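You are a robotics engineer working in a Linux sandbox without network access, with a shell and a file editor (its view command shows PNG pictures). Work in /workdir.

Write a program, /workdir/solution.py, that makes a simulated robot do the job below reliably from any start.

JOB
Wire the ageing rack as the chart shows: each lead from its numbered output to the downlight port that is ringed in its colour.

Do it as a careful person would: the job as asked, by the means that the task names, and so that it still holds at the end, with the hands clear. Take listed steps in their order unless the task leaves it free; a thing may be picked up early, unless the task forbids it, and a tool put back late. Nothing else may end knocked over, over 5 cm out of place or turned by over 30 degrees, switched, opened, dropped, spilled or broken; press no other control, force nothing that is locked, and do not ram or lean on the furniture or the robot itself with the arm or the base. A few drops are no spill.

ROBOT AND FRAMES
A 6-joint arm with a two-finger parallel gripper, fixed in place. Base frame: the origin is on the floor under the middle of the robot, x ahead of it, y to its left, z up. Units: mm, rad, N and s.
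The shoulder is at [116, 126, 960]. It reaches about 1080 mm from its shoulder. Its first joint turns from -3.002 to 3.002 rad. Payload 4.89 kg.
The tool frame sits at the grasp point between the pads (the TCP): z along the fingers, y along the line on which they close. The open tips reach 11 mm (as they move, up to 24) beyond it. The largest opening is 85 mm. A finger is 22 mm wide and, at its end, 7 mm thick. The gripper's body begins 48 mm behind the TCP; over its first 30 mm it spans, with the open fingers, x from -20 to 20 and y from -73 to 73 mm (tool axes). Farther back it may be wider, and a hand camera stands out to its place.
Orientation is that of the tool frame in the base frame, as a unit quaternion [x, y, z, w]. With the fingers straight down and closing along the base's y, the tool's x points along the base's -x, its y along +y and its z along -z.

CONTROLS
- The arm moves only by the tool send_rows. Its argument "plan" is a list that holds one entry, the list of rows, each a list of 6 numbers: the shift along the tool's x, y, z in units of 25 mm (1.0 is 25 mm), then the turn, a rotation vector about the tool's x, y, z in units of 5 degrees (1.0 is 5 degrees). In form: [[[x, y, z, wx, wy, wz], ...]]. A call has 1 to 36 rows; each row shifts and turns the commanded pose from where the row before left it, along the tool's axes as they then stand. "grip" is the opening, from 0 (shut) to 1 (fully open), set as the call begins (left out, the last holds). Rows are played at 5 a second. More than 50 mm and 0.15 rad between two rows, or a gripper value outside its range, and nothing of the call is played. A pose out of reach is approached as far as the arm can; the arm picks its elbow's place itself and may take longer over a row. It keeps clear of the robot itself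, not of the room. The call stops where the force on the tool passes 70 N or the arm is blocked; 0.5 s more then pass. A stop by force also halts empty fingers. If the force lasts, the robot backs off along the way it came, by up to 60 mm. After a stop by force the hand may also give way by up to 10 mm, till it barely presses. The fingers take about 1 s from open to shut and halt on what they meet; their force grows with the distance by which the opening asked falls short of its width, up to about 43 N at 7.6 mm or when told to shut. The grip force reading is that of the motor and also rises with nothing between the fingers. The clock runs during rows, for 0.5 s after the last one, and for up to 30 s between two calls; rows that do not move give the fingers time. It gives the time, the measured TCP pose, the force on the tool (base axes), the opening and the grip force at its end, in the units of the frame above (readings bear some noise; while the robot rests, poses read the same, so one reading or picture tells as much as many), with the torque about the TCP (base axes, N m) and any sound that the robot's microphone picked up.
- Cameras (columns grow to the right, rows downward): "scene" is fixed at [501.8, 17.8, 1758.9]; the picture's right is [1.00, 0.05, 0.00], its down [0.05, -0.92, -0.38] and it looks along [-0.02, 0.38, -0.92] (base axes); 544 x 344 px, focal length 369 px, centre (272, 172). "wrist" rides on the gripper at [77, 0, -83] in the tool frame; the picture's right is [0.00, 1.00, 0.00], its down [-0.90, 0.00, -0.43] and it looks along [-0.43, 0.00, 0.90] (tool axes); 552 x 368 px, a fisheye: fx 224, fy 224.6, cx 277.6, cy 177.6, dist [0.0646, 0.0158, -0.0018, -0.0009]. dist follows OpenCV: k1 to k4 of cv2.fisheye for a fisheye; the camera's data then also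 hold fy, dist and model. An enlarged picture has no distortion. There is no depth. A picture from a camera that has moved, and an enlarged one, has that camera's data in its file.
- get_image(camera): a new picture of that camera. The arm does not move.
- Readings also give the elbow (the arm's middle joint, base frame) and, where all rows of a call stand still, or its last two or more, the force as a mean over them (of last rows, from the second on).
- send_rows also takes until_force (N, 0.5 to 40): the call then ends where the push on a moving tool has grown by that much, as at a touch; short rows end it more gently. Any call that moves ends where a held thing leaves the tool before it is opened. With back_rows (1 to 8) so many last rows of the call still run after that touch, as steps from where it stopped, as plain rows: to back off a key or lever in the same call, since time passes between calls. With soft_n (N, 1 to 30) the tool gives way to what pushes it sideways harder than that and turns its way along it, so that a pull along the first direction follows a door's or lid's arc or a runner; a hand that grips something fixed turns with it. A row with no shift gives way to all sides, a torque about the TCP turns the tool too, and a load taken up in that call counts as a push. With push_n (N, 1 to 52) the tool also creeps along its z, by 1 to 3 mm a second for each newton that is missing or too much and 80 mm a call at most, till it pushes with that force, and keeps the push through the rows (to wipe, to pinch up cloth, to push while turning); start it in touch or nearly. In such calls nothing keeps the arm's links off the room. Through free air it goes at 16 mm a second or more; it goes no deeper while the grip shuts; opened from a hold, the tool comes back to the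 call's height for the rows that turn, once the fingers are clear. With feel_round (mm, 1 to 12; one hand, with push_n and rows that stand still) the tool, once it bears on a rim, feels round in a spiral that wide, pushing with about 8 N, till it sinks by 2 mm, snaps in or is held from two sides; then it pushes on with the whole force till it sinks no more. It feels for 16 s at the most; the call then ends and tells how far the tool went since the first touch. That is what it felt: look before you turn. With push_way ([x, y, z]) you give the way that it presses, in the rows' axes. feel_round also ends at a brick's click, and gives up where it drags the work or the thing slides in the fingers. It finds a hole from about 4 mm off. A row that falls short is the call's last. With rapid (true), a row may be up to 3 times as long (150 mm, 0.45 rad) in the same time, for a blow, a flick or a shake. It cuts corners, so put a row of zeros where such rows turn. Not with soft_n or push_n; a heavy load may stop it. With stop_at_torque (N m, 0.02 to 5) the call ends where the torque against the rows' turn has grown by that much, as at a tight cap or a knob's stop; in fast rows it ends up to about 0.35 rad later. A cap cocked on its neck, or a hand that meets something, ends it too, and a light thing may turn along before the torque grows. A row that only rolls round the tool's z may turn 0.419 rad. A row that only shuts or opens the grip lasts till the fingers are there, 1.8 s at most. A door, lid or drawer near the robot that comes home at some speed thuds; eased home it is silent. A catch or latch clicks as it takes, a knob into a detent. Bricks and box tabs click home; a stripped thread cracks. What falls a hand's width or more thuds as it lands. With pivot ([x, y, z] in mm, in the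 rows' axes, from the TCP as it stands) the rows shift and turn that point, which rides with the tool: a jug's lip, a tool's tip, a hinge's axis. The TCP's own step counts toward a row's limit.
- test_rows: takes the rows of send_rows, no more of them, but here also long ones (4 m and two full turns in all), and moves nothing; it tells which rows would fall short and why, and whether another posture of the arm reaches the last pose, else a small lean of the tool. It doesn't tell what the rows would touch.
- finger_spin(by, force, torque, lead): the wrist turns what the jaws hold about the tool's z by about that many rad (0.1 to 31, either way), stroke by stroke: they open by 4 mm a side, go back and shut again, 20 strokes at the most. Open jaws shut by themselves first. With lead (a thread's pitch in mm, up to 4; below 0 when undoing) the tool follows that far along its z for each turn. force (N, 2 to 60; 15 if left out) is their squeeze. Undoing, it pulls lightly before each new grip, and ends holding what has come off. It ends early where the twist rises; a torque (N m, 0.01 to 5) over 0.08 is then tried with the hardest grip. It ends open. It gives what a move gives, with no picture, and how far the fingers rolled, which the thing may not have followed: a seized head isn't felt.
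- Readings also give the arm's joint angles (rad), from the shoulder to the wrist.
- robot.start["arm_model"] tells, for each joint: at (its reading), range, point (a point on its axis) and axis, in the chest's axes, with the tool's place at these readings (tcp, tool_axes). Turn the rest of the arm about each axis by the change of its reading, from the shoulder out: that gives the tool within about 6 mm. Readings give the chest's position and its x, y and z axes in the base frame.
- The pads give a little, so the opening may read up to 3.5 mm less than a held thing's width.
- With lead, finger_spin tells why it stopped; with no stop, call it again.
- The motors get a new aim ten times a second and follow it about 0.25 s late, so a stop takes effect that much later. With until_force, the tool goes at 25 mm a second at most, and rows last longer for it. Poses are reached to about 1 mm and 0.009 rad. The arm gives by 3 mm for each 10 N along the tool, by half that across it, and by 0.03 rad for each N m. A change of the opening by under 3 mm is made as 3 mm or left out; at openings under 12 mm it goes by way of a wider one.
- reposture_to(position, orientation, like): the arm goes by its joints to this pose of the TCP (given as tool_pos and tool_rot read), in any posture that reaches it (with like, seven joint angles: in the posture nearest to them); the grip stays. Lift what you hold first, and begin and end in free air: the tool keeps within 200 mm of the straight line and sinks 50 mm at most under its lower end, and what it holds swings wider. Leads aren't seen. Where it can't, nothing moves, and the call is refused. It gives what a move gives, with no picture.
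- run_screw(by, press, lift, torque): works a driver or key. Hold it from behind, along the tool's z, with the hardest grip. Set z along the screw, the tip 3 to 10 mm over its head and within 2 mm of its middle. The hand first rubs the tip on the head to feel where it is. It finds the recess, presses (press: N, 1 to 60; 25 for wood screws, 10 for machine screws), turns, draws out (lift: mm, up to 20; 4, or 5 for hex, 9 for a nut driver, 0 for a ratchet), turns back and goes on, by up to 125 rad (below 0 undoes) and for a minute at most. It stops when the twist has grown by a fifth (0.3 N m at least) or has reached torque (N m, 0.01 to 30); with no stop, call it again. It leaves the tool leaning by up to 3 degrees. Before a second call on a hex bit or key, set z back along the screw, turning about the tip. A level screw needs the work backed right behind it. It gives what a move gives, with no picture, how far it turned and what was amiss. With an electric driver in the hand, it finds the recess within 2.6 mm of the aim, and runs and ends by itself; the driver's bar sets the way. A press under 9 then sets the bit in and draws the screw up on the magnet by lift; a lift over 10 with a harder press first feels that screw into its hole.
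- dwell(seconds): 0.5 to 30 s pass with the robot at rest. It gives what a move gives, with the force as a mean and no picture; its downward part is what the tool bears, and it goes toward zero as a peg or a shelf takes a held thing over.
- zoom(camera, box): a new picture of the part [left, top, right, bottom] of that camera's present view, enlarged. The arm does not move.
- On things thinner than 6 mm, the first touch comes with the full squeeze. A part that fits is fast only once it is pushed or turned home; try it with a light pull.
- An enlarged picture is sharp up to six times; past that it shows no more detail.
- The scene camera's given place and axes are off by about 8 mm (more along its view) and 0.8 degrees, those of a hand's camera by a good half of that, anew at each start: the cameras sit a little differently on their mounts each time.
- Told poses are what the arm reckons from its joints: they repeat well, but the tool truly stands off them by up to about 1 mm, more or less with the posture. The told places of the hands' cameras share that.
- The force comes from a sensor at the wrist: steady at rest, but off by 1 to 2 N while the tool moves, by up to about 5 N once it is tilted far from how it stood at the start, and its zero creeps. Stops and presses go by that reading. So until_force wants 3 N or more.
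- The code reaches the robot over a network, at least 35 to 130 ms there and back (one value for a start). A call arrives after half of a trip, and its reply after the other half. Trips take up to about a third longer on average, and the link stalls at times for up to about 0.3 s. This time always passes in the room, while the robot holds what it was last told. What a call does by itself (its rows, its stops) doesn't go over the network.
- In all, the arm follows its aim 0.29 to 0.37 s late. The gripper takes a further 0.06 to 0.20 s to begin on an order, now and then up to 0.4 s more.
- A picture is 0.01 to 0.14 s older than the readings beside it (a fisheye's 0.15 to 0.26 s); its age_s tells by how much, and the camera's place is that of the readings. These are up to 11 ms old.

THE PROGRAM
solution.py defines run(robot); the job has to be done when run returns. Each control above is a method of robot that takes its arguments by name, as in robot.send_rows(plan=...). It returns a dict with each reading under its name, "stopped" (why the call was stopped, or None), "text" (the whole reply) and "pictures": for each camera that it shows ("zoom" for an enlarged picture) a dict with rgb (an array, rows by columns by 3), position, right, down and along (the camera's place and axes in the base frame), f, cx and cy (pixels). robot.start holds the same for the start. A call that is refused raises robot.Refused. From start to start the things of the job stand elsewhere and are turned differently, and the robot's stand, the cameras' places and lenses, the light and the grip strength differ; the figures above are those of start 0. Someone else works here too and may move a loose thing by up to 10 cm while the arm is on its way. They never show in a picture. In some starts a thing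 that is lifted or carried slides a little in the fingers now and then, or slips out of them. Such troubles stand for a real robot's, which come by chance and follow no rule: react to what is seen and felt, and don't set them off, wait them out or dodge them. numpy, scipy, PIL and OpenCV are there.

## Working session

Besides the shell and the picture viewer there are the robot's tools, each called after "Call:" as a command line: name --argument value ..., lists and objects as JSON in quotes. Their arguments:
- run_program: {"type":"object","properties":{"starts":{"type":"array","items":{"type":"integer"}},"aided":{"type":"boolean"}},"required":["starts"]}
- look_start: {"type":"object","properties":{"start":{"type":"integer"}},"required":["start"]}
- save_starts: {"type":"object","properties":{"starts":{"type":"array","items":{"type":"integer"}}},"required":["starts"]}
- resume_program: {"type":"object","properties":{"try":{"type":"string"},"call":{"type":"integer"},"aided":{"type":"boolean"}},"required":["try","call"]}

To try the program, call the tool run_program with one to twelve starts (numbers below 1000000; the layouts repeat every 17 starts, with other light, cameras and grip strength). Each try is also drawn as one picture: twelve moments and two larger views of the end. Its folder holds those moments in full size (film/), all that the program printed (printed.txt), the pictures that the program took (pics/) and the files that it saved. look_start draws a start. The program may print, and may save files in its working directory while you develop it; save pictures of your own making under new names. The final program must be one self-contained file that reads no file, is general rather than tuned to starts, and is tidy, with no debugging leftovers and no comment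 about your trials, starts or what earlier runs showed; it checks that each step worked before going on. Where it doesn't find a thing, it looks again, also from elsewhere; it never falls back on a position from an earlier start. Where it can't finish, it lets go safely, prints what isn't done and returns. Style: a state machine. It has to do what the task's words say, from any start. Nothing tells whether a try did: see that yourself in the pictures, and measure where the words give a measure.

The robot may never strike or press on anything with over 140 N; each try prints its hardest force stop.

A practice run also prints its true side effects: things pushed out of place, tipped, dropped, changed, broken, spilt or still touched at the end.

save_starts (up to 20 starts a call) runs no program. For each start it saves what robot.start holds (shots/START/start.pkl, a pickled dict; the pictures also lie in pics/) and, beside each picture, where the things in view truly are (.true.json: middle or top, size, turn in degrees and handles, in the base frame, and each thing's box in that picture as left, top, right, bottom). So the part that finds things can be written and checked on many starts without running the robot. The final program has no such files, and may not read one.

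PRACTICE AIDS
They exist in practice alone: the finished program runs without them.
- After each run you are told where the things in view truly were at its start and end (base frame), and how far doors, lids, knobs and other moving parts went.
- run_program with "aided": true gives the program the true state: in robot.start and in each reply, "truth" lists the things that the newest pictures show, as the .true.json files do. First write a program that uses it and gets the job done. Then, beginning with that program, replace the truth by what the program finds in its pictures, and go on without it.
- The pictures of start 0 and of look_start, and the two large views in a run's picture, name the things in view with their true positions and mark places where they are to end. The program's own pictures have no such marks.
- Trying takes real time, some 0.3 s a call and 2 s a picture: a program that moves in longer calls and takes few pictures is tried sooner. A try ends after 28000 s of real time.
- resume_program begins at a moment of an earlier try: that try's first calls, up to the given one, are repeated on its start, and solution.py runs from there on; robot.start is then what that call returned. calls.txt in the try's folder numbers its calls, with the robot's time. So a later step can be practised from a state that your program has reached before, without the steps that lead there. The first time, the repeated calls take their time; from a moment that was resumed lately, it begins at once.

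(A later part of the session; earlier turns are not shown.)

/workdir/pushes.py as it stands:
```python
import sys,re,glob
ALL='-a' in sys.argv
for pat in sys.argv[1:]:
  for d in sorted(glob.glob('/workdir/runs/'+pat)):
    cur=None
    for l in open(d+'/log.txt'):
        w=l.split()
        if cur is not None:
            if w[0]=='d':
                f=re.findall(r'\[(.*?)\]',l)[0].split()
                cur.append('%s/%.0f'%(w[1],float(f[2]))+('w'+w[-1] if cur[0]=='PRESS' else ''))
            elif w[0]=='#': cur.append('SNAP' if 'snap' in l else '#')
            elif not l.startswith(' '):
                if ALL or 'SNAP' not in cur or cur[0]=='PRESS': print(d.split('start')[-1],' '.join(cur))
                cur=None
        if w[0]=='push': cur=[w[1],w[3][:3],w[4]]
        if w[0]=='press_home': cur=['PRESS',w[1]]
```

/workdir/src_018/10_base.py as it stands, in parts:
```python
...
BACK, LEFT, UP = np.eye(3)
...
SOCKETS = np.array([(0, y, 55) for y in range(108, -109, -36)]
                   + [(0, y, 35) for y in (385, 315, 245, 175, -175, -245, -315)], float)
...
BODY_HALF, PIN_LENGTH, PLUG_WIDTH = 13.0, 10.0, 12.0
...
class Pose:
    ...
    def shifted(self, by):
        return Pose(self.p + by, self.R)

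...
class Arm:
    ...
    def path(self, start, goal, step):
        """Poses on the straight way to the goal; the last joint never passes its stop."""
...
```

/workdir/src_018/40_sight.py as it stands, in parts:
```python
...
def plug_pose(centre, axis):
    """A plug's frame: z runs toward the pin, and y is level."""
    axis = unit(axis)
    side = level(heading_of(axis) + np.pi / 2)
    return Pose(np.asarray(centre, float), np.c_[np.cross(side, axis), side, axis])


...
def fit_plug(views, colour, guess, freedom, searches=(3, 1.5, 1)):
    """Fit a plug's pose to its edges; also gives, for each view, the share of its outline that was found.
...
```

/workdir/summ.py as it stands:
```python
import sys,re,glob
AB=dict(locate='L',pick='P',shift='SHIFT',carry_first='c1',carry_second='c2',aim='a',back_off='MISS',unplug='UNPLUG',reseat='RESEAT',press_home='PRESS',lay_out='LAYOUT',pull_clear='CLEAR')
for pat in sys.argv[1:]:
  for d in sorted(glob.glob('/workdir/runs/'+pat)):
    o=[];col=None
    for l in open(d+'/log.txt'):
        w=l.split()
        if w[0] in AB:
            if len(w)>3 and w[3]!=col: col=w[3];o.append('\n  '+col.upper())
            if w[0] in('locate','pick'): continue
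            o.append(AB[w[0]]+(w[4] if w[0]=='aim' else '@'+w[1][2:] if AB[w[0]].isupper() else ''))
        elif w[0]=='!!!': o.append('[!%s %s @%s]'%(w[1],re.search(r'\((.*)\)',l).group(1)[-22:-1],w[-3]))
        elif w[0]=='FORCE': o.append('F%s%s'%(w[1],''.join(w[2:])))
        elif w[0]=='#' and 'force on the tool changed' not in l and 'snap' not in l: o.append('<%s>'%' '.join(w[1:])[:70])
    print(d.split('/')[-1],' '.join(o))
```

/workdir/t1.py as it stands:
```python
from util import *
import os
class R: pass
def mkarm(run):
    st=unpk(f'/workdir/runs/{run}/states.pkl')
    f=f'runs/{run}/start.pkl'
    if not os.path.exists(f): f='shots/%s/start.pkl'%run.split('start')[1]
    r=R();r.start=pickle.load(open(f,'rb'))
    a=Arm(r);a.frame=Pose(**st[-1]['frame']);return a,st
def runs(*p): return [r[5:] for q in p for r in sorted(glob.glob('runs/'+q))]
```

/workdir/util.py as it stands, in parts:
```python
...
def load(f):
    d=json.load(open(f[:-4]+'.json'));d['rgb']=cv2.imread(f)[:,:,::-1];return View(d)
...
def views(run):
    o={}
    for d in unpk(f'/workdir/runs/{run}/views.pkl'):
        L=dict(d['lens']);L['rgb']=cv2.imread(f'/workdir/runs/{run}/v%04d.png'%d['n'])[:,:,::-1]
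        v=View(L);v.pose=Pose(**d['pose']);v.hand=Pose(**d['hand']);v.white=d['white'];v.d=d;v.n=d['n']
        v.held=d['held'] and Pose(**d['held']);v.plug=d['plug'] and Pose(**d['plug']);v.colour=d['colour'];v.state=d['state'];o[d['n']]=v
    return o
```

```bash
cd /workdir && ls; cat rep.sh; ls -d */ | head -30; ls runs 2>/dev/null | tail -15
```

```text
ba.py
base.py
build.py
cal0.pkl
chk.py
chks.py
core.py
dbg.py
e1.py
ed.py
exp1.py
m.py
mkresume.py
pics
pushes.py
rep.sh
res.py
runs
seg.sh
shots
show.py
sock.py
solution.py
src
src_009
src_012
src_018
start0
stop.py
summ.py
t1.py
t2.py
t3.py
tile.py
util.py
x1.py
#!/bin/bash
python summ.py "$1*" | tr -d '\n' | sed "s/$1_start/\n/g; s/  */ /g; s/ c[12] a/ /g" | cut -c1-900; echo; python pushes.py "$1*" | cut -c1-130
pics/
runs/
shots/
src/
src_009/
src_012/
src_018/
start0/
016_start185
016_start186
017_start177
018_start340
018_start341
018_start342
018_start343
018_start344
018_start345
018_start346
018_start347
018_start348
018_start349
018_start350
018_start353
```

```bash
cd /workdir && cat dbg.py; cat build.py; cat ed.py; cat seg.sh
```

```text
# ---- development logging
import pickle as _pk, time as _time, traceback as _tb
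np.set_printoptions(precision=1,suppress=True,linewidth=200,legacy='1.25')
_J=None
def _log(*a):
    with open('log.txt','a') as f: print(*a,file=f)
class _Robot:
    def __init__(s,r): s.r=r;s.n=0;s.truth=r.start.get('truth');s.start=r.start;s.Refused=r.Refused;s.pics=[]
    def __getattr__(s,k):
        f=getattr(s.r,k)
        def g(**kw):
            o=f(**kw);s.n+=1
            if k in('zoom','get_image'):
                s.truth=o.get('truth')
            elif o['stopped'] or 'heard' in o['text'] or 'short' in o['text']:
                _log('      #',s.n,(o['stopped'] or '')[:90],[l for l in o['text'].split('\n') if 'heard' in l or 'short' in l])
            if k=='send_rows' and np.linalg.norm(o['wrist_force'])>8 and _J.state not in('push','press_home'): _log('      FORCE',s.n,o['wrist_force'])
            return o
        return g
def _truth(colour,near):
    if not _J.robot.truth: return None
    c=[(_J.arm.frame.inverse()(t['centre']),t.get('tilt')) for t in _J.robot.truth if t['name']==COLOURS[colour]+' plug']
    return min(c,key=lambda p:np.linalg.norm(p[0]-near)) if c else None
_take0=Eye._take
def _take(self,picture):
    v=_take0(self,picture);v.n=_J.robot.n
    cv2.imwrite('v%04d.png'%v.n,v.rgb[:,:,::-1])
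    with open('views.pkl','ab') as f: _pk.dump(dict(n=v.n,lens={k:x for k,x in picture.items() if k!='rgb'},pose=v.pose.__dict__,hand=v.hand.__dict__,white=v.white,width=self.arm.width,state=_J.state,colour=_J.colour,held=_J.held and _J.held.__dict__,plug=_J.plug and _J.plug.__dict__,socket=_J.socket,filled=set(_J.filled),truth=[(t['name'],self.arm.frame.inverse()(t['centre']),t.get('tilt')) for t in _J.robot.truth or [] if 'plug' in t['name']]),f)
    return v
Eye._take=_take
_fit0=fit_plug
def fit_plug(views,colour,guess,*a,**k):
    p,sh=_fit0(views,colour,guess,*a,**k)
    if _J.state not in('choose','survey'):
        t=_truth(colour,p.p)
        _log('   fit',[v.n for v in views],p.p,'h%.0f p%.1f'%(heading_of(p.axis)/DEG,np.arcsin(p.axis[2])/DEG),np.round(sh,2).tolist(),'moved',guess.inverse()(p.p),turn_between(guess.R,p.R)/DEG,*(('err',p.inverse()(t[0]),t[1]) if t else ()))
    return p,sh
_way0=in_the_way
def in_the_way(*a):
    n=_way0(*a)
    if n: _log('   in the way',n)
    return n
def _wrap(name,state):
    f=getattr(Job,name)
    def g(self,*a,**k):
        if state:
            self.state=name
            _log('%s n=%d t=%.0f'%(name,self.robot.n,self.arm.reading['time_s']),*((COLOURS[self.colour],self.socket if name in('aim','push') else '') if self.colour is not None and name not in('survey','choose') else ()))
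            with open('states.pkl','ab') as fh: _pk.dump(dict(n=self.robot.n,state=name,frame=self.arm.frame.__dict__,error=self.eye.error.__dict__,mount=self.eye.mount.__dict__,white=self.eye.white,wiring=self.wiring,filled=set(self.filled),colour=self.colour,socket=self.socket,heading=self.heading,held=self.held and self.held.__dict__,plug=self.plug and self.plug.__dict__),fh)
        try: r=f(self,*a,**k)
        except Exception as e:
            if state: _log('!!!',name,repr(e),'n=',self.robot.n,'w',self.arm.width)
            raise
        if name=='measure_hold': _log('   hold',self.held.p,'%.1f'%(slant_of(self.held)/DEG),'w',self.arm.width)
        if name=='depth': _log('      d %.1f'%r,self.arm.force,((self.arm.pose@self.held)(TIP*UP)-SOCKETS[self.socket])[:2],self.arm.width)
        return r
    g.__name__=name
    setattr(Job,name,g)
for _n in 'find_rack calibrate read_chart survey choose locate shift pick carry_first carry_second aim back_off push release recover review check reseat approach unplug press_home lay_out pull_clear finish'.split():
    if hasattr(Job,_n): _wrap(_n,True)
for _n in ('measure_hold','depth'): _wrap(_n,False)
def run(robot):
    global _J
    t=_time.time();c=_time.process_time()
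    r=_Robot(robot)
    if 'RESUME' in globals():
        r.start={**_pk.loads(RESUME)['start'],**robot.start,'pictures':robot.get_image(camera='wrist')['pictures']}
    _J=Job(r);_J.state=None
    _pk.dump({k:v for k,v in r.start.items() if k not in('pictures','truth','text')},open('start.pkl','wb'))
    if 'RESUME' in globals():
        d=_pk.loads(RESUME);j=_J
        j.robot.n=d['n']+1;j.arm.frame=Pose(**d['frame']);j.eye.error=Pose(**d['error']);j.eye.mount=Pose(**d['mount']);j.eye.mounts=[j.eye.mount]*10;j.eye.white=d['white'];j.wiring=d['wiring'];j.filled|=d['filled']
        j.colour,j.socket,j.heading=d['colour'],d['socket'],d['heading'];j.held=d['held'] and Pose(**d['held']);j.plug=d['plug'] and Pose(**d['plug'])
        j.find_rack=getattr(j,d['state'])
    _J.run()
    print('filled',len(_J.filled),'sim %.0f real %.0f cpu %.0f'%(_J.arm.reading['time_s'],_time.time()-t,_time.process_time()-c))
import glob,sys
s=''.join(open(f).read() for f in sorted(glob.glob('/workdir/src/[0-9]*.py')))
s=s.rstrip()+'\n'
open('/workdir/core.py','w').write(s)
for f in sys.argv[1:]: s+='\n\n'+open(f).read()
open('/workdir/solution.py','w').write(s)
def sub(f,a,b,cnt=1):
    s=open(f).read();assert s.count(a)>=1,(f,a);open(f,'w').write(s.replace(a,b,cnt))
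def between(f,a,b,new):
    s=open(f).read();i=s.index(a);j=s.index(b,i) if b else len(s);open(f,'w').write(s[:i]+new+s[j:])
B,C,K,S,P,J=['/workdir/src/'+n for n in('10_base.py','20_camera.py','30_rack.py','40_sight.py','50_plan.py','60_job.py')]
#!/bin/bash
# seg.sh run from to
awk -v a=$2 -v b=$3 '/^[a-z_]+ n=/{split($2,x,"=");n=x[2]+0} n>=a && n<=b' /workdir/runs/$1/log.txt | grep -v -E '^(survey|choose|recover)' | cut -c1-${4:-150}
```

```bash
cd /workdir && for s in 341 344 345 347; do echo == $s; grep -n -B14 -A1 '^reseat' runs/018_start$s/log.txt | cut -c1-150; done
```

```text
== 341
365-   fit [525] [  0.1 314.8  49.9] h115 p-89.2 [0.74] moved [0.1 0.2 1.1] [ 0.8 -0.3 -2.1]
366-   fit [525] [  0.1 314.8  52.4] h111 p-89.0 [0.66] moved [0.1 0.2 1.1] [ 0.9 -0.3 -1.3]
367-   fit [527] [  0.2 315.6  49.1] h-109 p-89.1 [0.74] moved [ 0.2 -0.6 -0.8] [-0.8 -0.3  4.7]
368-   fit [527] [  0.2 315.7  50.5] h-111 p-89.0 [0.68] moved [ 0.2 -0.7  0.5] [-0.9 -0.3  4.2]
369-   fit [527] [  0.3 315.7  52.8] h-112 p-89.2 [0.67] moved [ 0.3 -0.7  0.7] [-0.7 -0.3  2.2]
370-   fit [529] [  0.  315.1  49.4] h115 p-89.9 [0.74] moved [ 0.  -0.1 -1.1] [ 0.1 -0.   1.7]
371-   fit [529] [ -0.  315.1  51.1] h-132 p-90.0 [0.69] moved [-0.  -0.1 -0.1] [-0.  -0.   1.7]
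372-   fit [529] [ -0.  315.2  52.5] h-106 p-89.9 [0.64] moved [-0.  -0.2  1. ] [-0.1 -0.   2.2]
373-   fit [531] [  0.1 314.9  49.4] h125 p-88.7 [0.7] moved [ 0.1  0.1 -1.1] [ 1.1 -0.7 -3. ]
374-   fit [531] [  0.1 314.8  50.8] h125 p-88.4 [0.69] moved [0.1 0.2 0.2] [ 1.3 -0.9 -2.5]
375-   fit [531] [  0.1 314.8  52.4] h125 p-88.5 [0.67] moved [0.1 0.2 1.1] [ 1.3 -0.8 -2.6]
376-   fit [533] [  0.5 315.7  49.3] h-125 p-88.7 [0.65] moved [ 0.5 -0.7 -1. ] [-1.1 -0.7  6.1]
377-   fit [533] [  0.5 315.7  49.6] h-126 p-88.7 [0.68] moved [ 0.5 -0.7  1.4] [ -0.9  -0.9 -22.3]
378-   fit [533] [  0.5 315.8  53.3] h-124 p-89.0 [0.61] moved [ 0.5 -0.8  0.2] [ -0.7  -0.7 -23.8]
379:reseat n=533 t=1130 yellow 
380-      d 7.7 [ 0.5 -0.3 -0.5] [-0.6  0.1] 13.3
== 344
423-   fit [566] [ -0.  245.1  51.4] h165 p-89.9 [0.78] moved [-0.  -0.1 -0.4] [ 0.  -0.1  3.8]
424-   fit [566] [ -0.1 245.1  52.1] h-71 p-89.9 [0.6] moved [-0.1 -0.1  1.4] [-0.1  0.   2.7]
425-   fit [568] [  0.3 245.7  47.7] h-124 p-89.7 [0.73] moved [ 0.3 -0.7  0.6] [-0.2 -0.1 13. ]
426-   fit [568] [  0.3 245.7  51.5] h175 p-90.0 [0.75] moved [ 0.3 -0.7 -0.5] [-0.  -0.1 10.6]
427-   fit [568] [  0.2 245.7  53.1] h71 p-89.4 [0.57] moved [ 0.2 -0.7  0.4] [ 0.6  0.1 10.2]
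428-   fit [570] [ -0.  245.   47.1] h135 p-89.9 [0.74] moved [-0.   0.   1.2] [ 0.1 -0.1  4.6]
429-   fit [570] [ -0.  245.1  50.9] h133 p-90.0 [0.74] moved [-0.  -0.1  0.1] [ 0.  -0.   0.6]
430-   fit [570] [ -0.  245.   51.7] h-95 p-89.9 [0.6] moved [-0.  -0.   1.8] [-0.1 -0.   6. ]
431-   fit [572] [  0.1 244.8  47.9] h147 p-89.8 [0.75] moved [0.1 0.2 0.4] [ 0.1 -0.1 -7.1]
432-   fit [572] [  0.2 244.8  51.3] h-73 p-89.9 [0.73] moved [ 0.2  0.2 -0.3] [-0.1  0.  -2.6]
433-   fit [572] [  0.1 244.8  52.2] h-50 p-89.7 [0.71] moved [0.1 0.2 1.3] [-0.2  0.2 -1.8]
434-   fit [574] [  0. 245.  48.] h-153 p-89.9 [0.74] moved [ 0.  -0.   0.3] [-0.  -0.1 15.2]
435-   fit [574] [  0.  245.   51.6] h91 p-89.8 [0.74] moved [ 0.  -0.  -0.6] [ 0.2 -0.  13.6]
436-   fit [574] [ -0.  245.   51.8] h65 p-89.7 [0.71] moved [-0.  -0.   1.7] [ 0.3  0.1 14.8]
437:reseat n=574 t=1228 blue 
438-      d 6.4 [ 0.7 -1.6 -0.8] [-0.4  0. ] 13.3
== 345
494-   fit [682] [ -0.  175.   50.3] h-67 p-89.8 [0.64] moved [-0.  -0.   0.7] [ -0.2   0.1 -14.6]
495-   fit [682] [ -0.  175.1  53. ] h-71 p-89.5 [0.5] moved [-0.  -0.1  0.5] [ -0.5   0.1 -15.7]
496-   fit [684] [ -0.  175.   47.3] h66 p-89.5 [0.62] moved [-0.  0.  1.] [ 0.5  0.2 -3. ]
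497-   fit [684] [ -0.  174.9  50.6] h91 p-89.8 [0.64] moved [-0.   0.1  0.4] [ 0.2  0.  -5.3]
498-   fit [684] [ -0.  175.   52.4] h-112 p-89.6 [0.49] moved [-0.   0.   1.1] [-0.3 -0.2 -6. ]
499-   fit [686] [ -0.  174.9  47.6] h101 p-89.8 [0.58] moved [-0.   0.1  0.7] [ 0.2 -0.  -7.8]
500-   fit [686] [  0.  174.9  50.6] h96 p-89.8 [0.71] moved [0.  0.1 0.4] [ 0.2 -0.  -9. ]
501-   fit [686] [ -0.  174.9  52.8] h-91 p-89.7 [0.49] moved [-0.   0.1  0.7] [-0.2 -0.  -8.9]
502-   fit [688] [ -0.  175.   47.4] h-57 p-89.5 [0.62] moved [-0.  -0.   0.9] [ -0.5   0.2 -19.8]
503-   fit [688] [ -0.  175.   50.4] h-52 p-89.8 [0.61] moved [-0.  -0.   0.6] [ -0.2   0.1 -19.8]
504-   fit [688] [ -0.  175.   52.6] h122 p-89.9 [0.48] moved [-0.  -0.   0.9] [  0.1  -0.  -19. ]
505-   fit [690] [ -0.1 174.9  47.8] h59 p-89.2 [0.6] moved [-0.1  0.1  0.5] [0.7 0.4 3.4]
506-   fit [690] [ -0.1 174.8  50.9] h61 p-89.3 [0.59] moved [-0.1  0.2  0.1] [0.6 0.3 4.7]
507-   fit [690] [ -0.1 174.9  52.1] h58 p-89.9 [0.46] moved [-0.1  0.1  1.4] [0.1 0.1 3.2]
508:reseat n=690 t=1480 green 
509-      d 7.3 [0.1 2.  7.1] [ 0.1 -0.6] 12.0
== 347
375-push n=537 t=1143 red 0
376-      d 2.3 [-2.3 -2.3  7.9] [-0.4 -0.5] 12.0
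377-      d 4.0 [-3.1 -1.6 12.9] [-0.4  0.4] 12.0
378-      d 5.2 [-3.7 -2.4 19.2] [-0.2  0.2] 12.0
379-      d 7.4 [-3.1 -1.8 24.1] [0.4 0.2] 12.0
380-      d 9.6 [-1.3 -0.4 26.2] [ 0.5 -0. ] 12.0
381-      d 10.4 [-2.1 -0.1 33.5] [ 1.1 -0.1] 12.0
382-      d 10.6 [-1.5 -1.9  1.8] [0.3 0. ] 12.0
383-release n=545 t=1153 red 
384-review n=547 t=1157 red 
385-check n=547 t=1157 red 
386-   fit [549] [ -0.1 108.2  69.4] h114 p-89.6 [0.62] moved [-0.1 -0.2 -1.1] [  0.4  -0.1 -22.7]
387-   fit [549] [  0.  108.   71.2] h116 p-89.4 [0.83] moved [ 0.  -0.  -0.2] [  0.6  -0.2 -16.8]
388-   fit [549] [  0.  108.   72.8] h112 p-89.2 [0.79] moved [0.  0.  0.7] [  0.7  -0.2 -16.4]
389:reseat n=549 t=1164 red 
390-      d 5.9 [-1.5 -1.6  1.6] [ 0.2 -0.1] 13.2
```

View /workdir/runs/018_start345/film.png

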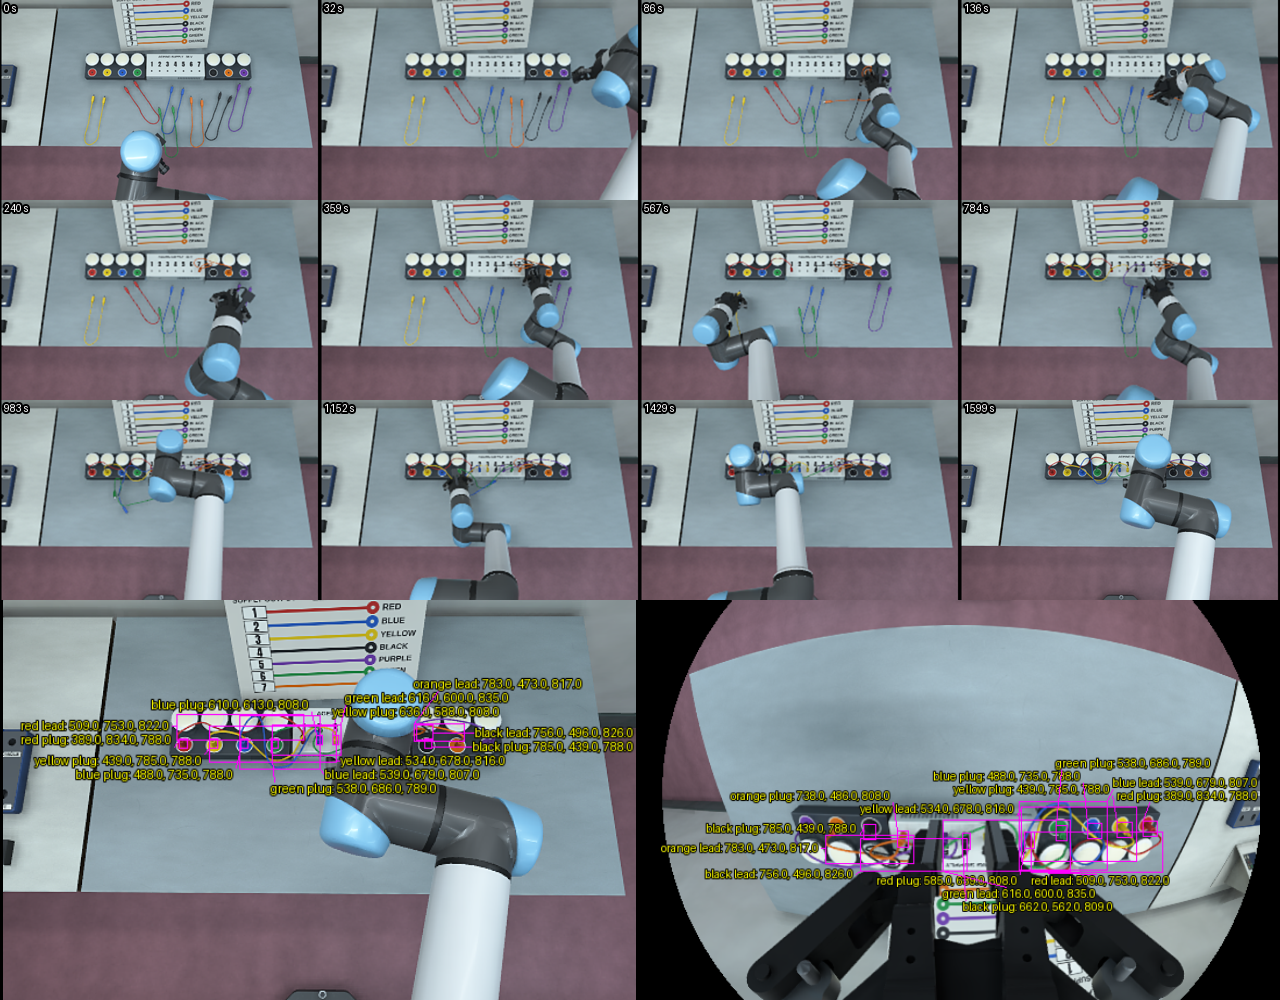

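```bash
cd /workdir && cat chk.py | head -40; python chk.py 5 300 018_start341:525:527:529:531:533 018_start344:566:568:570:572:574 018_start345:682:684:686:688:690
```

```text
from t1 import *
import sys
ims=[];names=[]
for a in sys.argv[3:]:
    run,*ns=a.split(':');V=views(run)
    for v in V.values():
        if v.state=='check' and (not ns or str(v.n) in ns):
            s=v.d['socket'];pl=plug_pose(SOCKETS[s]+13*UP,-UP)
            ims.append(np.ascontiguousarray(draw(v,[pl],z=1)[::-1,::-1]));names.append('%s s%d n%d'%(run[9:],s,v.n))
tile(ims,'pics/t.png',int(sys.argv[1]),int(sys.argv[2]),names)
```

View /workdir/pics/t.png

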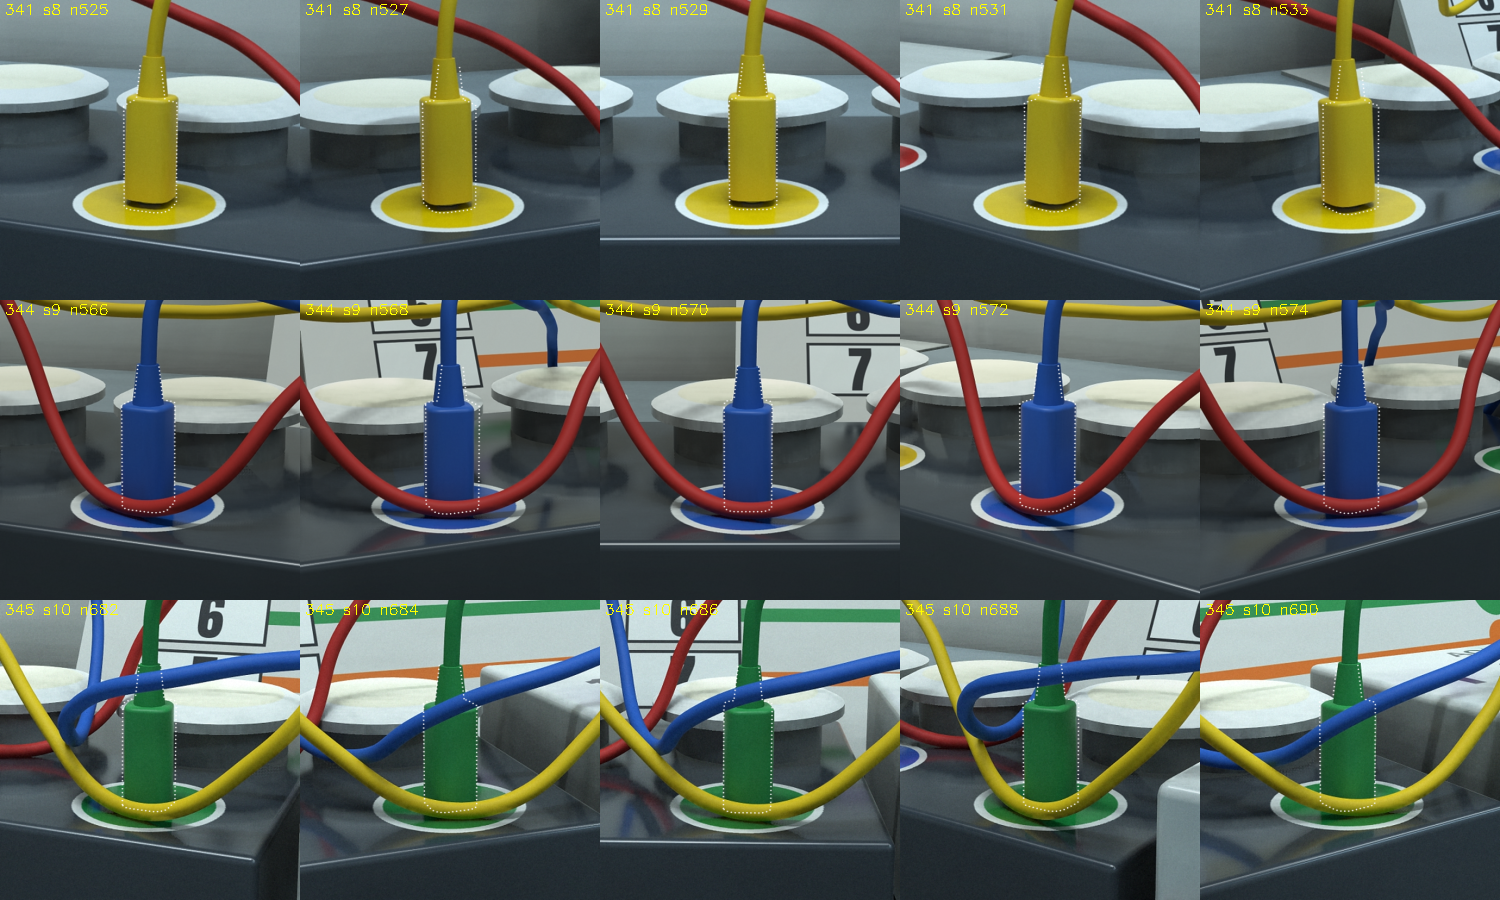

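```bash
cd /workdir && cat t1.py | head -30; nproc; cat > t4.py <<'E'
from t1 import *
import glob,os,pickle,multiprocessing as mp
def one(run):
    out=[]
    for v in views(run).values():
        if v.state=='check':
            s=v.d['socket'];c=v.d['colour']
            home = plug_pose(SOCKETS[s] + BODY_HALF * UP, -UP)
            fits = [fit_plug([v], c, home.shifted(p * UP), (0.3, 0.3, 1.5, 0.02, 0.02, 0.4), (1.5, 1)) for p in (0.3, 3, 5.5)]
            t=[x[1][2]-home.p[2] for x in v.d['truth'] if np.linalg.norm((x[1]-home.p)[:2])<5]
            out.append((run,v.n,s,c,[(sh[0],p.p[2]-home.p[2]) for p,sh in fits],t[0] if t else None))
    return out
if __name__=='__main__':
    runs=sorted(os.path.basename(r) for k in('012','013','014','015','016','017','018') for r in glob.glob('runs/%s_*'%k))
    with mp.Pool() as p: r=sum(p.map(one,runs),[])
    pickle.dump(r,open('chk_all.pkl','wb'));print(len(r))
E
time python t4.py
```

```text
from util import *
import os
class R: pass
def mkarm(run):
    st=unpk(f'/workdir/runs/{run}/states.pkl')
    f=f'runs/{run}/start.pkl'
    if not os.path.exists(f): f='shots/%s/start.pkl'%run.split('start')[1]
    r=R();r.start=pickle.load(open(f,'rb'))
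    a=Arm(r);a.frame=Pose(**st[-1]['frame']);return a,st
def runs(*p): return [r[5:] for q in p for r in sorted(glob.glob('runs/'+q))]
2multiprocessing.pool.RemoteTraceback: 
"""
Traceback (most recent call last):
  File "/workdir/t4.py", line 5, in one
    for v in views(run).values():
             ~~~~~^^^^^
  File "/workdir/util.py", line 32, in views
    for d in unpk(f'/workdir/runs/{run}/views.pkl'):
             ~~~~^^^^^^^^^^^^^^^^^^^^^^^^^^^^^^^^^^
  File "/workdir/util.py", line 26, in unpk
    with open(f,'rb') as h:
         ~~~~^^^^^^^^
FileNotFoundError: [Errno 2] No such file or directory: '/workdir/runs/014_start179/views.pkl'
"""

The above exception was the direct cause of the following exception:

Traceback (most recent call last):
  File "/workdir/t4.py", line 15, in <module>
    with mp.Pool() as p: r=sum(p.map(one,runs),[])
                               ~~~~~^^^^^^^^^^
FileNotFoundError: [Errno 2] No such file or directory: '/workdir/runs/014_start179/views.pkl'

real	1m16.202s
user	2m12.527s
sys	0m3.296s
```

```bash
cd /workdir && sed -i "s|for r in glob.glob('runs/%s_\*'%k))|for r in glob.glob('runs/%s_*'%k) if os.path.exists(r+'/views.pkl'))|" t4.py && time python t4.py && cat > t5.py <<'E'
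import pickle,numpy as np
r=pickle.load(open('chk_all.pkl','rb'))
for run,n,s,c,f,t in r:
    b=max(f)
    if b[1]>=1.0 or (t is not None and t>1.0): print(run[:3],run[9:],n,'s%d c%d'%(s,c),' '.join('%.2f/%.1f'%x for x in f),'T',None if t is None else round(t,1))
for nm,rg in(('out',range(7)),('port',range(7,14))):
    a=np.array([(f[0][0],f[0][1],max(f[1:])[0],t) for _,_,s,c,f,t in r if s in rg and t is not None and t<1.0])
    print(nm,len(a),np.percentile(a,[0,5,50,95,100],axis=0).round(2).T)
E
python t5.py
```

```text
1130
013 179 153 s9 c4 0.62/1.5 0.79/2.9 0.69/4.8 T 3.9
013 179 155 s9 c4 0.74/2.4 0.78/2.6 0.69/4.4 T 3.9
013 179 157 s9 c4 0.76/2.0 0.77/2.3 0.71/4.2 T 3.9
013 179 185 s9 c4 0.72/0.5 0.67/2.1 0.57/5.0 T 1.9
016 175 94 s6 c1 0.49/-0.1 0.56/4.4 0.56/4.5 T None
016 175 96 s6 c1 0.55/1.6 0.93/4.5 0.94/4.6 T None
016 175 98 s6 c1 0.32/0.3 1.00/4.3 0.99/4.4 T None
016 177 165 s1 c4 0.86/0.5 0.67/2.1 0.49/5.2 T 2.0
016 177 330 s5 c3 0.93/0.7 0.85/1.0 0.60/4.6 T 2.0
016 177 391 s0 c0 0.76/1.7 0.77/2.2 0.57/4.0 T 2.0
016 177 393 s0 c0 0.64/0.3 0.55/2.4 0.51/4.2 T 2.0
016 177 414 s0 c0 0.72/0.8 0.71/3.3 0.63/3.6 T 2.0
016 177 416 s0 c0 0.64/0.6 0.54/2.6 0.51/4.1 T 2.0
016 177 437 s0 c0 0.71/0.7 0.68/3.5 0.64/3.7 T 2.0
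016 177 458 s0 c0 0.72/0.9 0.69/3.5 0.63/3.8 T 2.0
016 177 479 s0 c0 0.71/1.0 0.68/2.0 0.63/4.7 T 2.0
016 177 500 s0 c0 0.64/0.7 0.58/2.3 0.54/6.2 T 2.0
016 177 541 s0 c0 0.66/0.7 0.56/2.7 0.52/6.2 T 2.0
016 177 562 s0 c0 0.66/0.8 0.55/2.8 0.54/6.3 T 2.0
016 177 755 s0 c0 0.64/0.9 0.56/2.9 0.51/6.5 T 2.0
016 177 769 s10 c3 0.59/-0.0 0.59/1.8 0.52/4.7 T 1.0
016 177 775 s0 c0 0.64/0.6 0.57/2.2 0.54/6.0 T 2.0
016 177 777 s0 c0 0.59/0.9 0.52/2.4 0.45/5.1 T 2.0
016 177 779 s0 c0 0.61/0.9 0.57/2.6 0.49/4.5 T 2.0
016 177 781 s1 c4 0.89/0.5 0.66/1.6 0.52/4.5 T 2.0
016 177 783 s1 c4 0.94/0.6 0.71/2.1 0.60/4.6 T 2.0
016 177 785 s1 c4 0.82/0.4 0.64/2.5 0.60/4.4 T 2.0
016 177 805 s5 c3 0.87/0.6 0.63/1.8 0.53/4.5 T 2.0
016 177 807 s5 c3 0.90/0.4 0.65/1.7 0.54/4.1 T 2.0
016 177 809 s5 c3 0.89/0.4 0.64/2.1 0.60/4.5 T 2.0
016 178 244 s6 c1 0.43/1.0 0.71/2.6 0.51/5.1 T None
016 178 246 s6 c1 0.26/1.2 0.30/3.1 0.16/5.8 T None
016 178 248 s6 c1 0.10/0.3 0.17/2.9 0.10/5.5 T None
016 178 283 s6 c1 0.46/0.9 0.70/2.8 0.57/4.8 T None
016 178 285 s6 c1 0.52/1.2 0.78/2.7 0.62/4.5 T None
016 178 287 s6 c1 0.64/1.7 0.78/2.4 0.59/4.8 T None
016 179 97 s6 c1 0.51/2.3 0.71/3.7 0.54/5.6 T None
016 179 99 s6 c1 0.53/0.9 0.81/3.9 0.82/4.1 T None
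016 179 138 s9 c4 0.72/0.2 0.64/1.9 0.59/4.2 T 1.2
016 179 175 s1 c4 0.98/0.6 0.73/2.5 0.67/4.4 T 1.2
016 179 213 s10 c3 0.71/0.4 0.66/1.7 0.59/4.6 T 1.2
016 179 248 s5 c3 0.93/0.6 0.74/1.4 0.54/4.4 T 1.2
016 179 287 s7 c0 0.72/0.6 0.64/2.8 0.60/3.7 T 1.2
016 179 323 s0 c0 0.98/0.8 0.77/1.7 0.63/4.3 T 1.2
016 179 360 s2 c2 1.00/0.7 0.71/2.6 0.66/4.0 T 1.2
016 179 396 s8 c2 0.71/0.7 0.66/2.1 0.58/4.1 T 1.2
016 179 435 s3 c6 0.97/1.0 0.76/1.8 0.65/4.0 T 1.2
016 179 470 s11 c6 0.76/-0.0 0.60/1.9 0.54/4.9 T 1.2
016 179 566 s7 c0 0.71/0.4 0.64/2.3 0.60/4.2 T 1.2
016 179 568 s7 c0 0.72/0.2 0.66/2.7 0.61/4.3 T 1.2
016 179 570 s7 c0 0.73/0.1 0.66/1.9 0.62/4.3 T 1.2
016 179 572 s8 c2 0.72/0.6 0.62/2.2 0.61/4.2 T 1.2
016 179 574 s8 c2 0.71/0.1 0.64/2.4 0.61/4.4 T 1.2
016 179 576 s8 c2 0.71/0.2 0.63/2.5 0.59/4.9 T 1.2
016 179 578 s9 c4 0.71/0.2 0.63/2.0 0.57/4.2 T 1.2
016 179 580 s9 c4 0.72/-0.1 0.64/1.6 0.58/4.2 T 1.2
016 179 582 s9 c4 0.71/-0.1 0.64/1.6 0.59/4.3 T 1.2
016 179 584 s10 c3 0.72/0.3 0.64/1.7 0.59/4.5 T 1.2
016 179 586 s10 c3 0.73/-0.0 0.63/1.6 0.55/4.6 T 1.2
016 179 588 s10 c3 0.71/0.0 0.65/1.9 0.60/3.8 T 1.2
016 179 590 s0 c0 0.98/0.9 0.81/1.4 0.63/4.1 T 1.2
016 179 592 s0 c0 0.91/0.6 0.74/1.3 0.58/3.8 T 1.2
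016 179 594 s0 c0 0.92/0.8 0.71/2.2 0.57/4.6 T 1.2
016 179 596 s1 c4 0.99/0.9 0.74/2.3 0.66/4.5 T 1.2
016 179 598 s1 c4 0.95/0.7 0.80/1.1 0.62/3.9 T 1.2
016 179 600 s1 c4 0.87/0.9 0.84/1.1 0.64/3.8 T 1.2
016 179 602 s2 c2 1.00/0.6 0.73/2.4 0.62/3.9 T 1.2
016 179 604 s2 c2 0.99/0.8 0.80/1.4 0.68/3.9 T 1.2
016 179 606 s2 c2 1.00/0.4 0.77/1.9 0.63/4.4 T 1.2
016 179 608 s3 c6 0.96/0.6 0.73/1.8 0.62/3.8 T 1.2
016 179 610 s3 c6 0.83/0.5 0.62/2.8 0.54/4.0 T 1.2
016 179 612 s3 c6 0.82/0.8 0.63/2.3 0.48/4.8 T 1.2
016 179 620 s5 c3 0.84/0.7 0.64/1.7 0.53/4.5 T 1.2
016 179 622 s5 c3 0.87/0.8 0.83/1.0 0.61/4.4 T 1.2
016 179 624 s5 c3 0.91/0.8 0.64/2.2 0.54/5.4 T 1.2
016 179 626 s6 c1 0.38/1.0 0.51/3.7 0.48/5.6 T None
016 179 628 s6 c1 0.49/1.7 0.65/3.7 0.62/4.5 T None
016 179 630 s6 c1 0.52/1.5 0.59/3.8 0.61/4.0 T None
016 179 646 s11 c6 0.81/0.4 0.59/1.8 0.41/5.4 T 2.2
016 179 648 s11 c6 0.75/0.4 0.69/2.3 0.57/5.1 T 2.2
016 179 650 s11 c6 0.83/0.5 0.61/1.9 0.47/5.1 T 2.2
016 179 698 s6 c1 0.48/1.1 0.46/2.5 0.40/4.1 T None
016 179 700 s7 c0 0.72/0.5 0.64/2.5 0.59/4.2 T 1.2
016 179 702 s7 c0 0.72/0.2 0.64/2.8 0.60/4.3 T 1.2
016 179 704 s7 c0 0.73/0.3 0.66/2.0 0.62/3.8 T 1.2
016 179 706 s8 c2 0.71/0.6 0.64/2.1 0.59/3.8 T 1.2
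016 179 708 s8 c2 0.70/0.2 0.67/2.4 0.62/4.4 T 1.2
016 179 710 s8 c2 0.73/0.6 0.65/2.5 0.60/4.3 T 1.2
016 179 712 s9 c4 0.71/0.3 0.63/2.0 0.56/4.6 T 1.2
016 179 714 s9 c4 0.71/-0.1 0.64/1.6 0.60/4.2 T 1.2
016 179 716 s9 c4 0.71/-0.3 0.64/1.6 0.58/4.3 T 1.2
016 179 718 s10 c3 0.72/0.2 0.64/1.7 0.60/4.5 T 1.2
016 179 720 s10 c3 0.72/-0.0 0.60/2.5 0.55/4.9 T 1.2
016 179 722 s10 c3 0.63/-0.0 0.54/1.4 0.59/3.9 T 1.2
016 179 724 s0 c0 0.99/0.7 0.81/1.1 0.63/4.3 T 1.2
016 179 726 s0 c0 0.93/0.8 0.87/1.0 0.60/3.7 T 1.2
016 179 728 s0 c0 0.91/0.9 0.70/2.4 0.61/4.6 T 1.2
016 179 730 s1 c4 0.99/0.5 0.73/2.2 0.63/4.5 T 1.2
016 179 732 s1 c4 0.95/1.1 0.90/1.3 0.66/3.9 T 1.2
016 179 734 s1 c4 0.89/0.9 0.89/1.0 0.62/4.6 T 1.2
016 179 736 s2 c2 1.00/0.8 0.73/2.2 0.66/4.0 T 1.2
016 179 738 s2 c2 0.99/0.9 0.80/1.7 0.68/3.7 T 1.2
016 179 740 s2 c2 1.00/0.7 0.78/2.3 0.66/4.4 T 1.2
016 179 742 s3 c6 0.97/1.0 0.84/1.3 0.64/4.1 T 1.2
016 179 744 s3 c6 0.90/0.7 0.64/1.7 0.61/4.7 T 1.2
016 179 746 s3 c6 0.86/0.8 0.67/2.4 0.53/4.8 T 1.2
016 179 754 s5 c3 0.93/1.0 0.83/1.3 0.72/2.8 T 1.2
016 179 756 s5 c3 0.98/0.8 0.82/1.2 0.65/3.9 T 1.2
016 179 758 s5 c3 1.00/1.0 0.80/1.7 0.67/3.9 T 1.2
016 179 766 s11 c6 0.80/0.5 0.56/1.7 0.46/4.7 T 2.2
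016 179 768 s11 c6 0.83/0.4 0.62/1.6 0.54/3.8 T 2.2
016 179 770 s11 c6 0.84/0.7 0.57/3.0 0.51/4.3 T 2.2
016 181 53 s9 c4 0.72/-0.1 0.63/2.1 0.60/4.3 T 1.2
016 181 90 s1 c4 0.97/0.6 0.80/1.2 0.59/3.9 T 1.2
016 181 129 s11 c6 0.78/-0.1 0.69/2.1 0.60/4.4 T 1.2
016 181 165 s3 c6 1.00/0.5 0.83/0.9 0.60/4.0 T 1.2
016 181 294 s10 c3 0.72/-0.1 0.66/1.4 0.53/4.3 T 1.2
016 181 331 s5 c3 0.94/0.7 0.76/1.4 0.61/4.3 T 1.2
016 181 370 s7 c0 0.71/0.1 0.67/3.0 0.60/4.5 T 1.2
016 181 407 s0 c0 0.94/0.7 0.72/2.0 0.61/4.0 T 1.2
016 181 453 s2 c2 1.00/0.7 0.72/2.3 0.67/3.6 T 1.2
016 181 489 s8 c2 0.72/0.0 0.64/1.9 0.59/4.2 T 1.2
016 181 568 s7 c0 0.72/-0.1 0.69/2.2 0.61/4.7 T 1.2
016 181 570 s7 c0 0.72/-0.1 0.61/2.8 0.61/5.2 T 1.2
016 181 572 s7 c0 0.71/-0.0 0.65/1.9 0.59/4.4 T 1.2
016 181 574 s8 c2 0.72/0.3 0.64/2.0 0.61/4.2 T 1.2
016 181 576 s8 c2 0.71/0.1 0.64/2.0 0.60/3.8 T 1.2
016 181 578 s8 c2 0.72/-0.0 0.63/2.2 0.60/4.1 T 1.2
016 181 580 s9 c4 0.72/-0.2 0.63/1.9 0.58/4.6 T 1.2
016 181 582 s9 c4 0.72/-0.2 0.64/1.6 0.60/4.2 T 1.2
016 181 584 s9 c4 0.71/-0.3 0.64/1.6 0.52/4.7 T 1.2
016 181 586 s10 c3 0.72/-0.1 0.62/1.4 0.53/4.7 T 1.2
016 181 588 s10 c3 0.72/0.1 0.62/1.9 0.56/4.7 T 1.2
016 181 590 s10 c3 0.71/-0.3 0.66/0.8 0.48/4.9 T 1.2
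016 181 592 s0 c0 0.94/0.5 0.70/1.9 0.60/4.2 T 1.2
016 181 594 s0 c0 0.95/0.5 0.70/1.8 0.60/4.0 T 1.2
016 181 596 s0 c0 0.93/0.6 0.70/1.5 0.51/5.1 T 1.2
016 181 598 s1 c4 0.93/0.6 0.73/1.7 0.63/4.0 T 1.2
016 181 600 s1 c4 0.96/0.4 0.75/1.7 0.63/4.1 T 1.2
016 181 602 s1 c4 0.99/0.3 0.80/0.7 0.60/3.8 T 1.2
016 181 604 s2 c2 1.00/0.3 0.72/2.0 0.65/3.6 T 1.2
016 181 606 s2 c2 0.99/0.7 0.82/1.1 0.64/3.9 T 1.2
016 181 608 s2 c2 0.99/0.5 0.78/1.9 0.67/3.7 T 1.2
016 181 610 s3 c6 0.97/1.1 0.86/1.4 0.69/3.9 T 1.2
016 181 612 s3 c6 0.97/0.5 0.73/2.2 0.59/4.8 T 1.2
016 181 614 s3 c6 0.99/0.5 0.77/1.3 0.63/3.9 T 1.2
016 181 622 s5 c3 0.84/0.8 0.83/0.9 0.57/4.2 T 1.2
016 181 624 s5 c3 0.85/0.4 0.69/1.4 0.61/4.0 T 1.2
016 181 626 s5 c3 0.85/0.5 0.68/2.6 0.59/4.5 T 1.2
016 181 634 s11 c6 0.83/-0.2 0.59/2.1 0.53/4.6 T 1.2
016 181 636 s11 c6 0.76/-0.3 0.64/1.8 0.63/4.7 T 1.2
016 181 638 s11 c6 0.80/-0.0 0.63/2.5 0.58/5.3 T 1.2
016 183 138 s1 c4 0.96/0.4 0.73/1.7 0.63/4.0 T 1.2
016 183 173 s9 c4 0.72/0.0 0.64/1.8 0.56/4.8 T 1.2
016 183 210 s3 c6 0.96/0.8 0.93/0.9 0.62/4.2 T 1.2
016 183 253 s11 c6 0.72/2.1 0.78/4.0 0.81/4.0 T 5.2
016 183 255 s11 c6 0.81/2.2 0.88/4.0 0.87/4.1 T 5.2
016 183 257 s11 c6 0.78/1.3 0.80/3.0 0.80/4.8 T 5.2
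016 183 287 s11 c6 0.89/0.4 0.71/1.6 0.54/4.7 T 2.2
016 183 326 s10 c3 0.72/-0.6 0.62/1.4 0.54/4.3 T 1.2
016 183 362 s5 c3 0.94/0.8 0.74/2.2 0.62/4.8 T 1.2
016 183 410 s0 c0 0.98/0.6 0.80/1.2 0.64/4.1 T 1.2
016 183 447 s7 c0 0.72/-0.1 0.62/2.2 0.58/4.7 T 1.2
016 183 484 s2 c2 0.98/0.5 0.74/2.3 0.64/4.1 T 1.2
016 183 521 s8 c2 0.70/-0.1 0.63/2.1 0.58/4.4 T 1.2
016 183 598 s7 c0 0.71/-0.4 0.62/1.8 0.58/4.8 T 1.2
016 183 600 s7 c0 0.71/0.4 0.65/2.3 0.60/4.6 T 1.2
016 183 602 s7 c0 0.73/-0.0 0.65/1.8 0.56/4.8 T 1.2
016 183 604 s8 c2 0.70/-0.2 0.64/2.0 0.60/4.4 T 1.2
016 183 606 s8 c2 0.73/0.2 0.63/2.3 0.62/4.2 T 1.2
016 183 608 s8 c2 0.71/0.0 0.63/2.2 0.62/3.9 T 1.2
016 183 610 s9 c4 0.72/-0.2 0.64/1.6 0.59/4.1 T 1.2
016 183 612 s9 c4 0.62/0.1 0.58/1.8 0.51/4.4 T 1.2
016 183 614 s9 c4 0.71/-0.1 0.63/1.9 0.59/3.9 T 1.2
016 183 616 s10 c3 0.72/-0.6 0.61/1.4 0.53/4.2 T 1.2
016 183 618 s10 c3 0.72/-0.0 0.65/1.7 0.60/4.1 T 1.2
016 183 620 s10 c3 0.71/-0.2 0.66/1.2 0.53/4.1 T 1.2
016 183 622 s0 c0 0.83/0.4 0.63/1.9 0.56/5.1 T 1.2
016 183 624 s0 c0 0.77/0.7 0.62/2.3 0.49/5.1 T 1.2
016 183 626 s0 c0 0.83/0.7 0.67/1.5 0.52/5.0 T 1.2
016 183 628 s1 c4 1.00/0.5 0.74/2.0 0.61/4.7 T 2.2
016 183 630 s1 c4 0.99/0.7 0.70/1.8 0.54/5.8 T 2.2
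016 183 632 s1 c4 0.98/0.5 0.78/1.6 0.59/4.4 T 2.2
016 183 634 s2 c2 0.98/0.3 0.71/2.2 0.62/4.2 T 1.2
016 183 636 s2 c2 1.00/0.5 0.73/2.0 0.64/4.0 T 1.2
016 183 638 s2 c2 0.97/0.7 0.78/1.7 0.66/3.6 T 1.2
016 183 640 s3 c6 0.98/0.3 0.71/1.6 0.63/3.5 T 1.2
016 183 642 s3 c6 0.96/0.6 0.72/2.2 0.61/5.2 T 1.2
016 183 644 s3 c6 0.94/0.8 0.91/1.0 0.62/4.4 T 1.2
016 183 652 s5 c3 0.88/0.5 0.61/2.1 0.44/4.7 T 1.2
016 183 654 s5 c3 0.85/0.4 0.54/2.3 0.46/4.1 T 1.2
016 183 656 s5 c3 0.86/0.5 0.76/0.8 0.47/4.3 T 1.2
016 183 664 s11 c6 0.81/0.3 0.66/2.6 0.55/5.0 T 2.2
016 183 666 s11 c6 0.81/0.5 0.67/2.1 0.61/4.1 T 2.2
016 183 668 s11 c6 0.86/0.3 0.69/3.0 0.66/4.4 T 2.2
018 341 525 s8 c2 0.74/1.7 0.74/1.9 0.66/4.4 T None
018 341 527 s8 c2 0.74/1.1 0.68/2.5 0.67/4.8 T None
018 341 529 s8 c2 0.74/1.4 0.69/3.1 0.64/4.5 T None
018 341 531 s8 c2 0.70/1.4 0.69/2.8 0.67/4.4 T None
018 341 533 s8 c2 0.65/1.3 0.68/1.6 0.61/5.3 T None
018 344 243 s12 c1 0.63/-0.1 0.62/4.3 0.64/5.5 T None
018 344 566 s9 c4 0.72/-0.3 0.78/3.4 0.60/4.1 T None
018 344 568 s9 c4 0.73/-0.3 0.75/3.5 0.57/5.1 T None
018 344 570 s9 c4 0.74/-0.9 0.74/2.9 0.60/3.7 T None
018 344 574 s9 c4 0.74/0.0 0.74/3.6 0.71/3.8 T None
018 344 628 s12 c1 0.63/-0.1 0.61/4.2 0.64/5.7 T None
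018 344 658 s12 c1 0.62/0.1 0.63/3.9 0.63/5.8 T None
018 345 682 s10 c3 0.63/-0.6 0.64/2.3 0.50/5.0 T None
018 345 684 s10 c3 0.62/-0.7 0.64/2.6 0.49/4.4 T None
018 345 686 s10 c3 0.58/-0.4 0.71/2.6 0.49/4.8 T None
018 347 549 s0 c0 0.62/1.4 0.83/3.2 0.79/4.8 T None
018 349 87 s6 c1 0.71/1.6 0.73/1.6 0.46/4.6 T None
018 349 89 s6 c1 0.80/1.4 0.80/1.4 0.54/4.5 T None
018 349 91 s6 c1 0.73/1.4 0.72/1.5 0.49/4.7 T None
018 349 93 s6 c1 0.72/1.4 0.66/1.7 0.53/4.6 T None
018 349 95 s6 c1 0.81/1.1 0.59/2.4 0.53/4.6 T None
018 349 169 s1 c4 0.92/1.0 0.72/1.9 0.61/4.2 T None
018 349 244 s5 c3 0.92/1.1 0.90/1.2 0.67/3.8 T None
018 349 566 s6 c1 0.68/1.2 0.57/1.7 0.44/4.6 T None
out 169 [[ 0.44  0.83  0.97  1.    1.  ]
 [-0.27 -0.14  0.36  0.73  0.92]
 [ 0.21  0.58  0.72  0.82  0.94]
 [-1.11 -1.11 -0.05  0.85  0.98]]
port 176 [[ 0.51  0.69  0.72  0.87  0.97]
 [-1.   -0.5   0.02  0.43  0.79]
 [ 0.47  0.58  0.64  0.71  0.84]
 [-1.11 -1.11 -0.05  0.98  0.99]]
real	1m11.966s
user	2m13.958s
sys	0m1.825s
```

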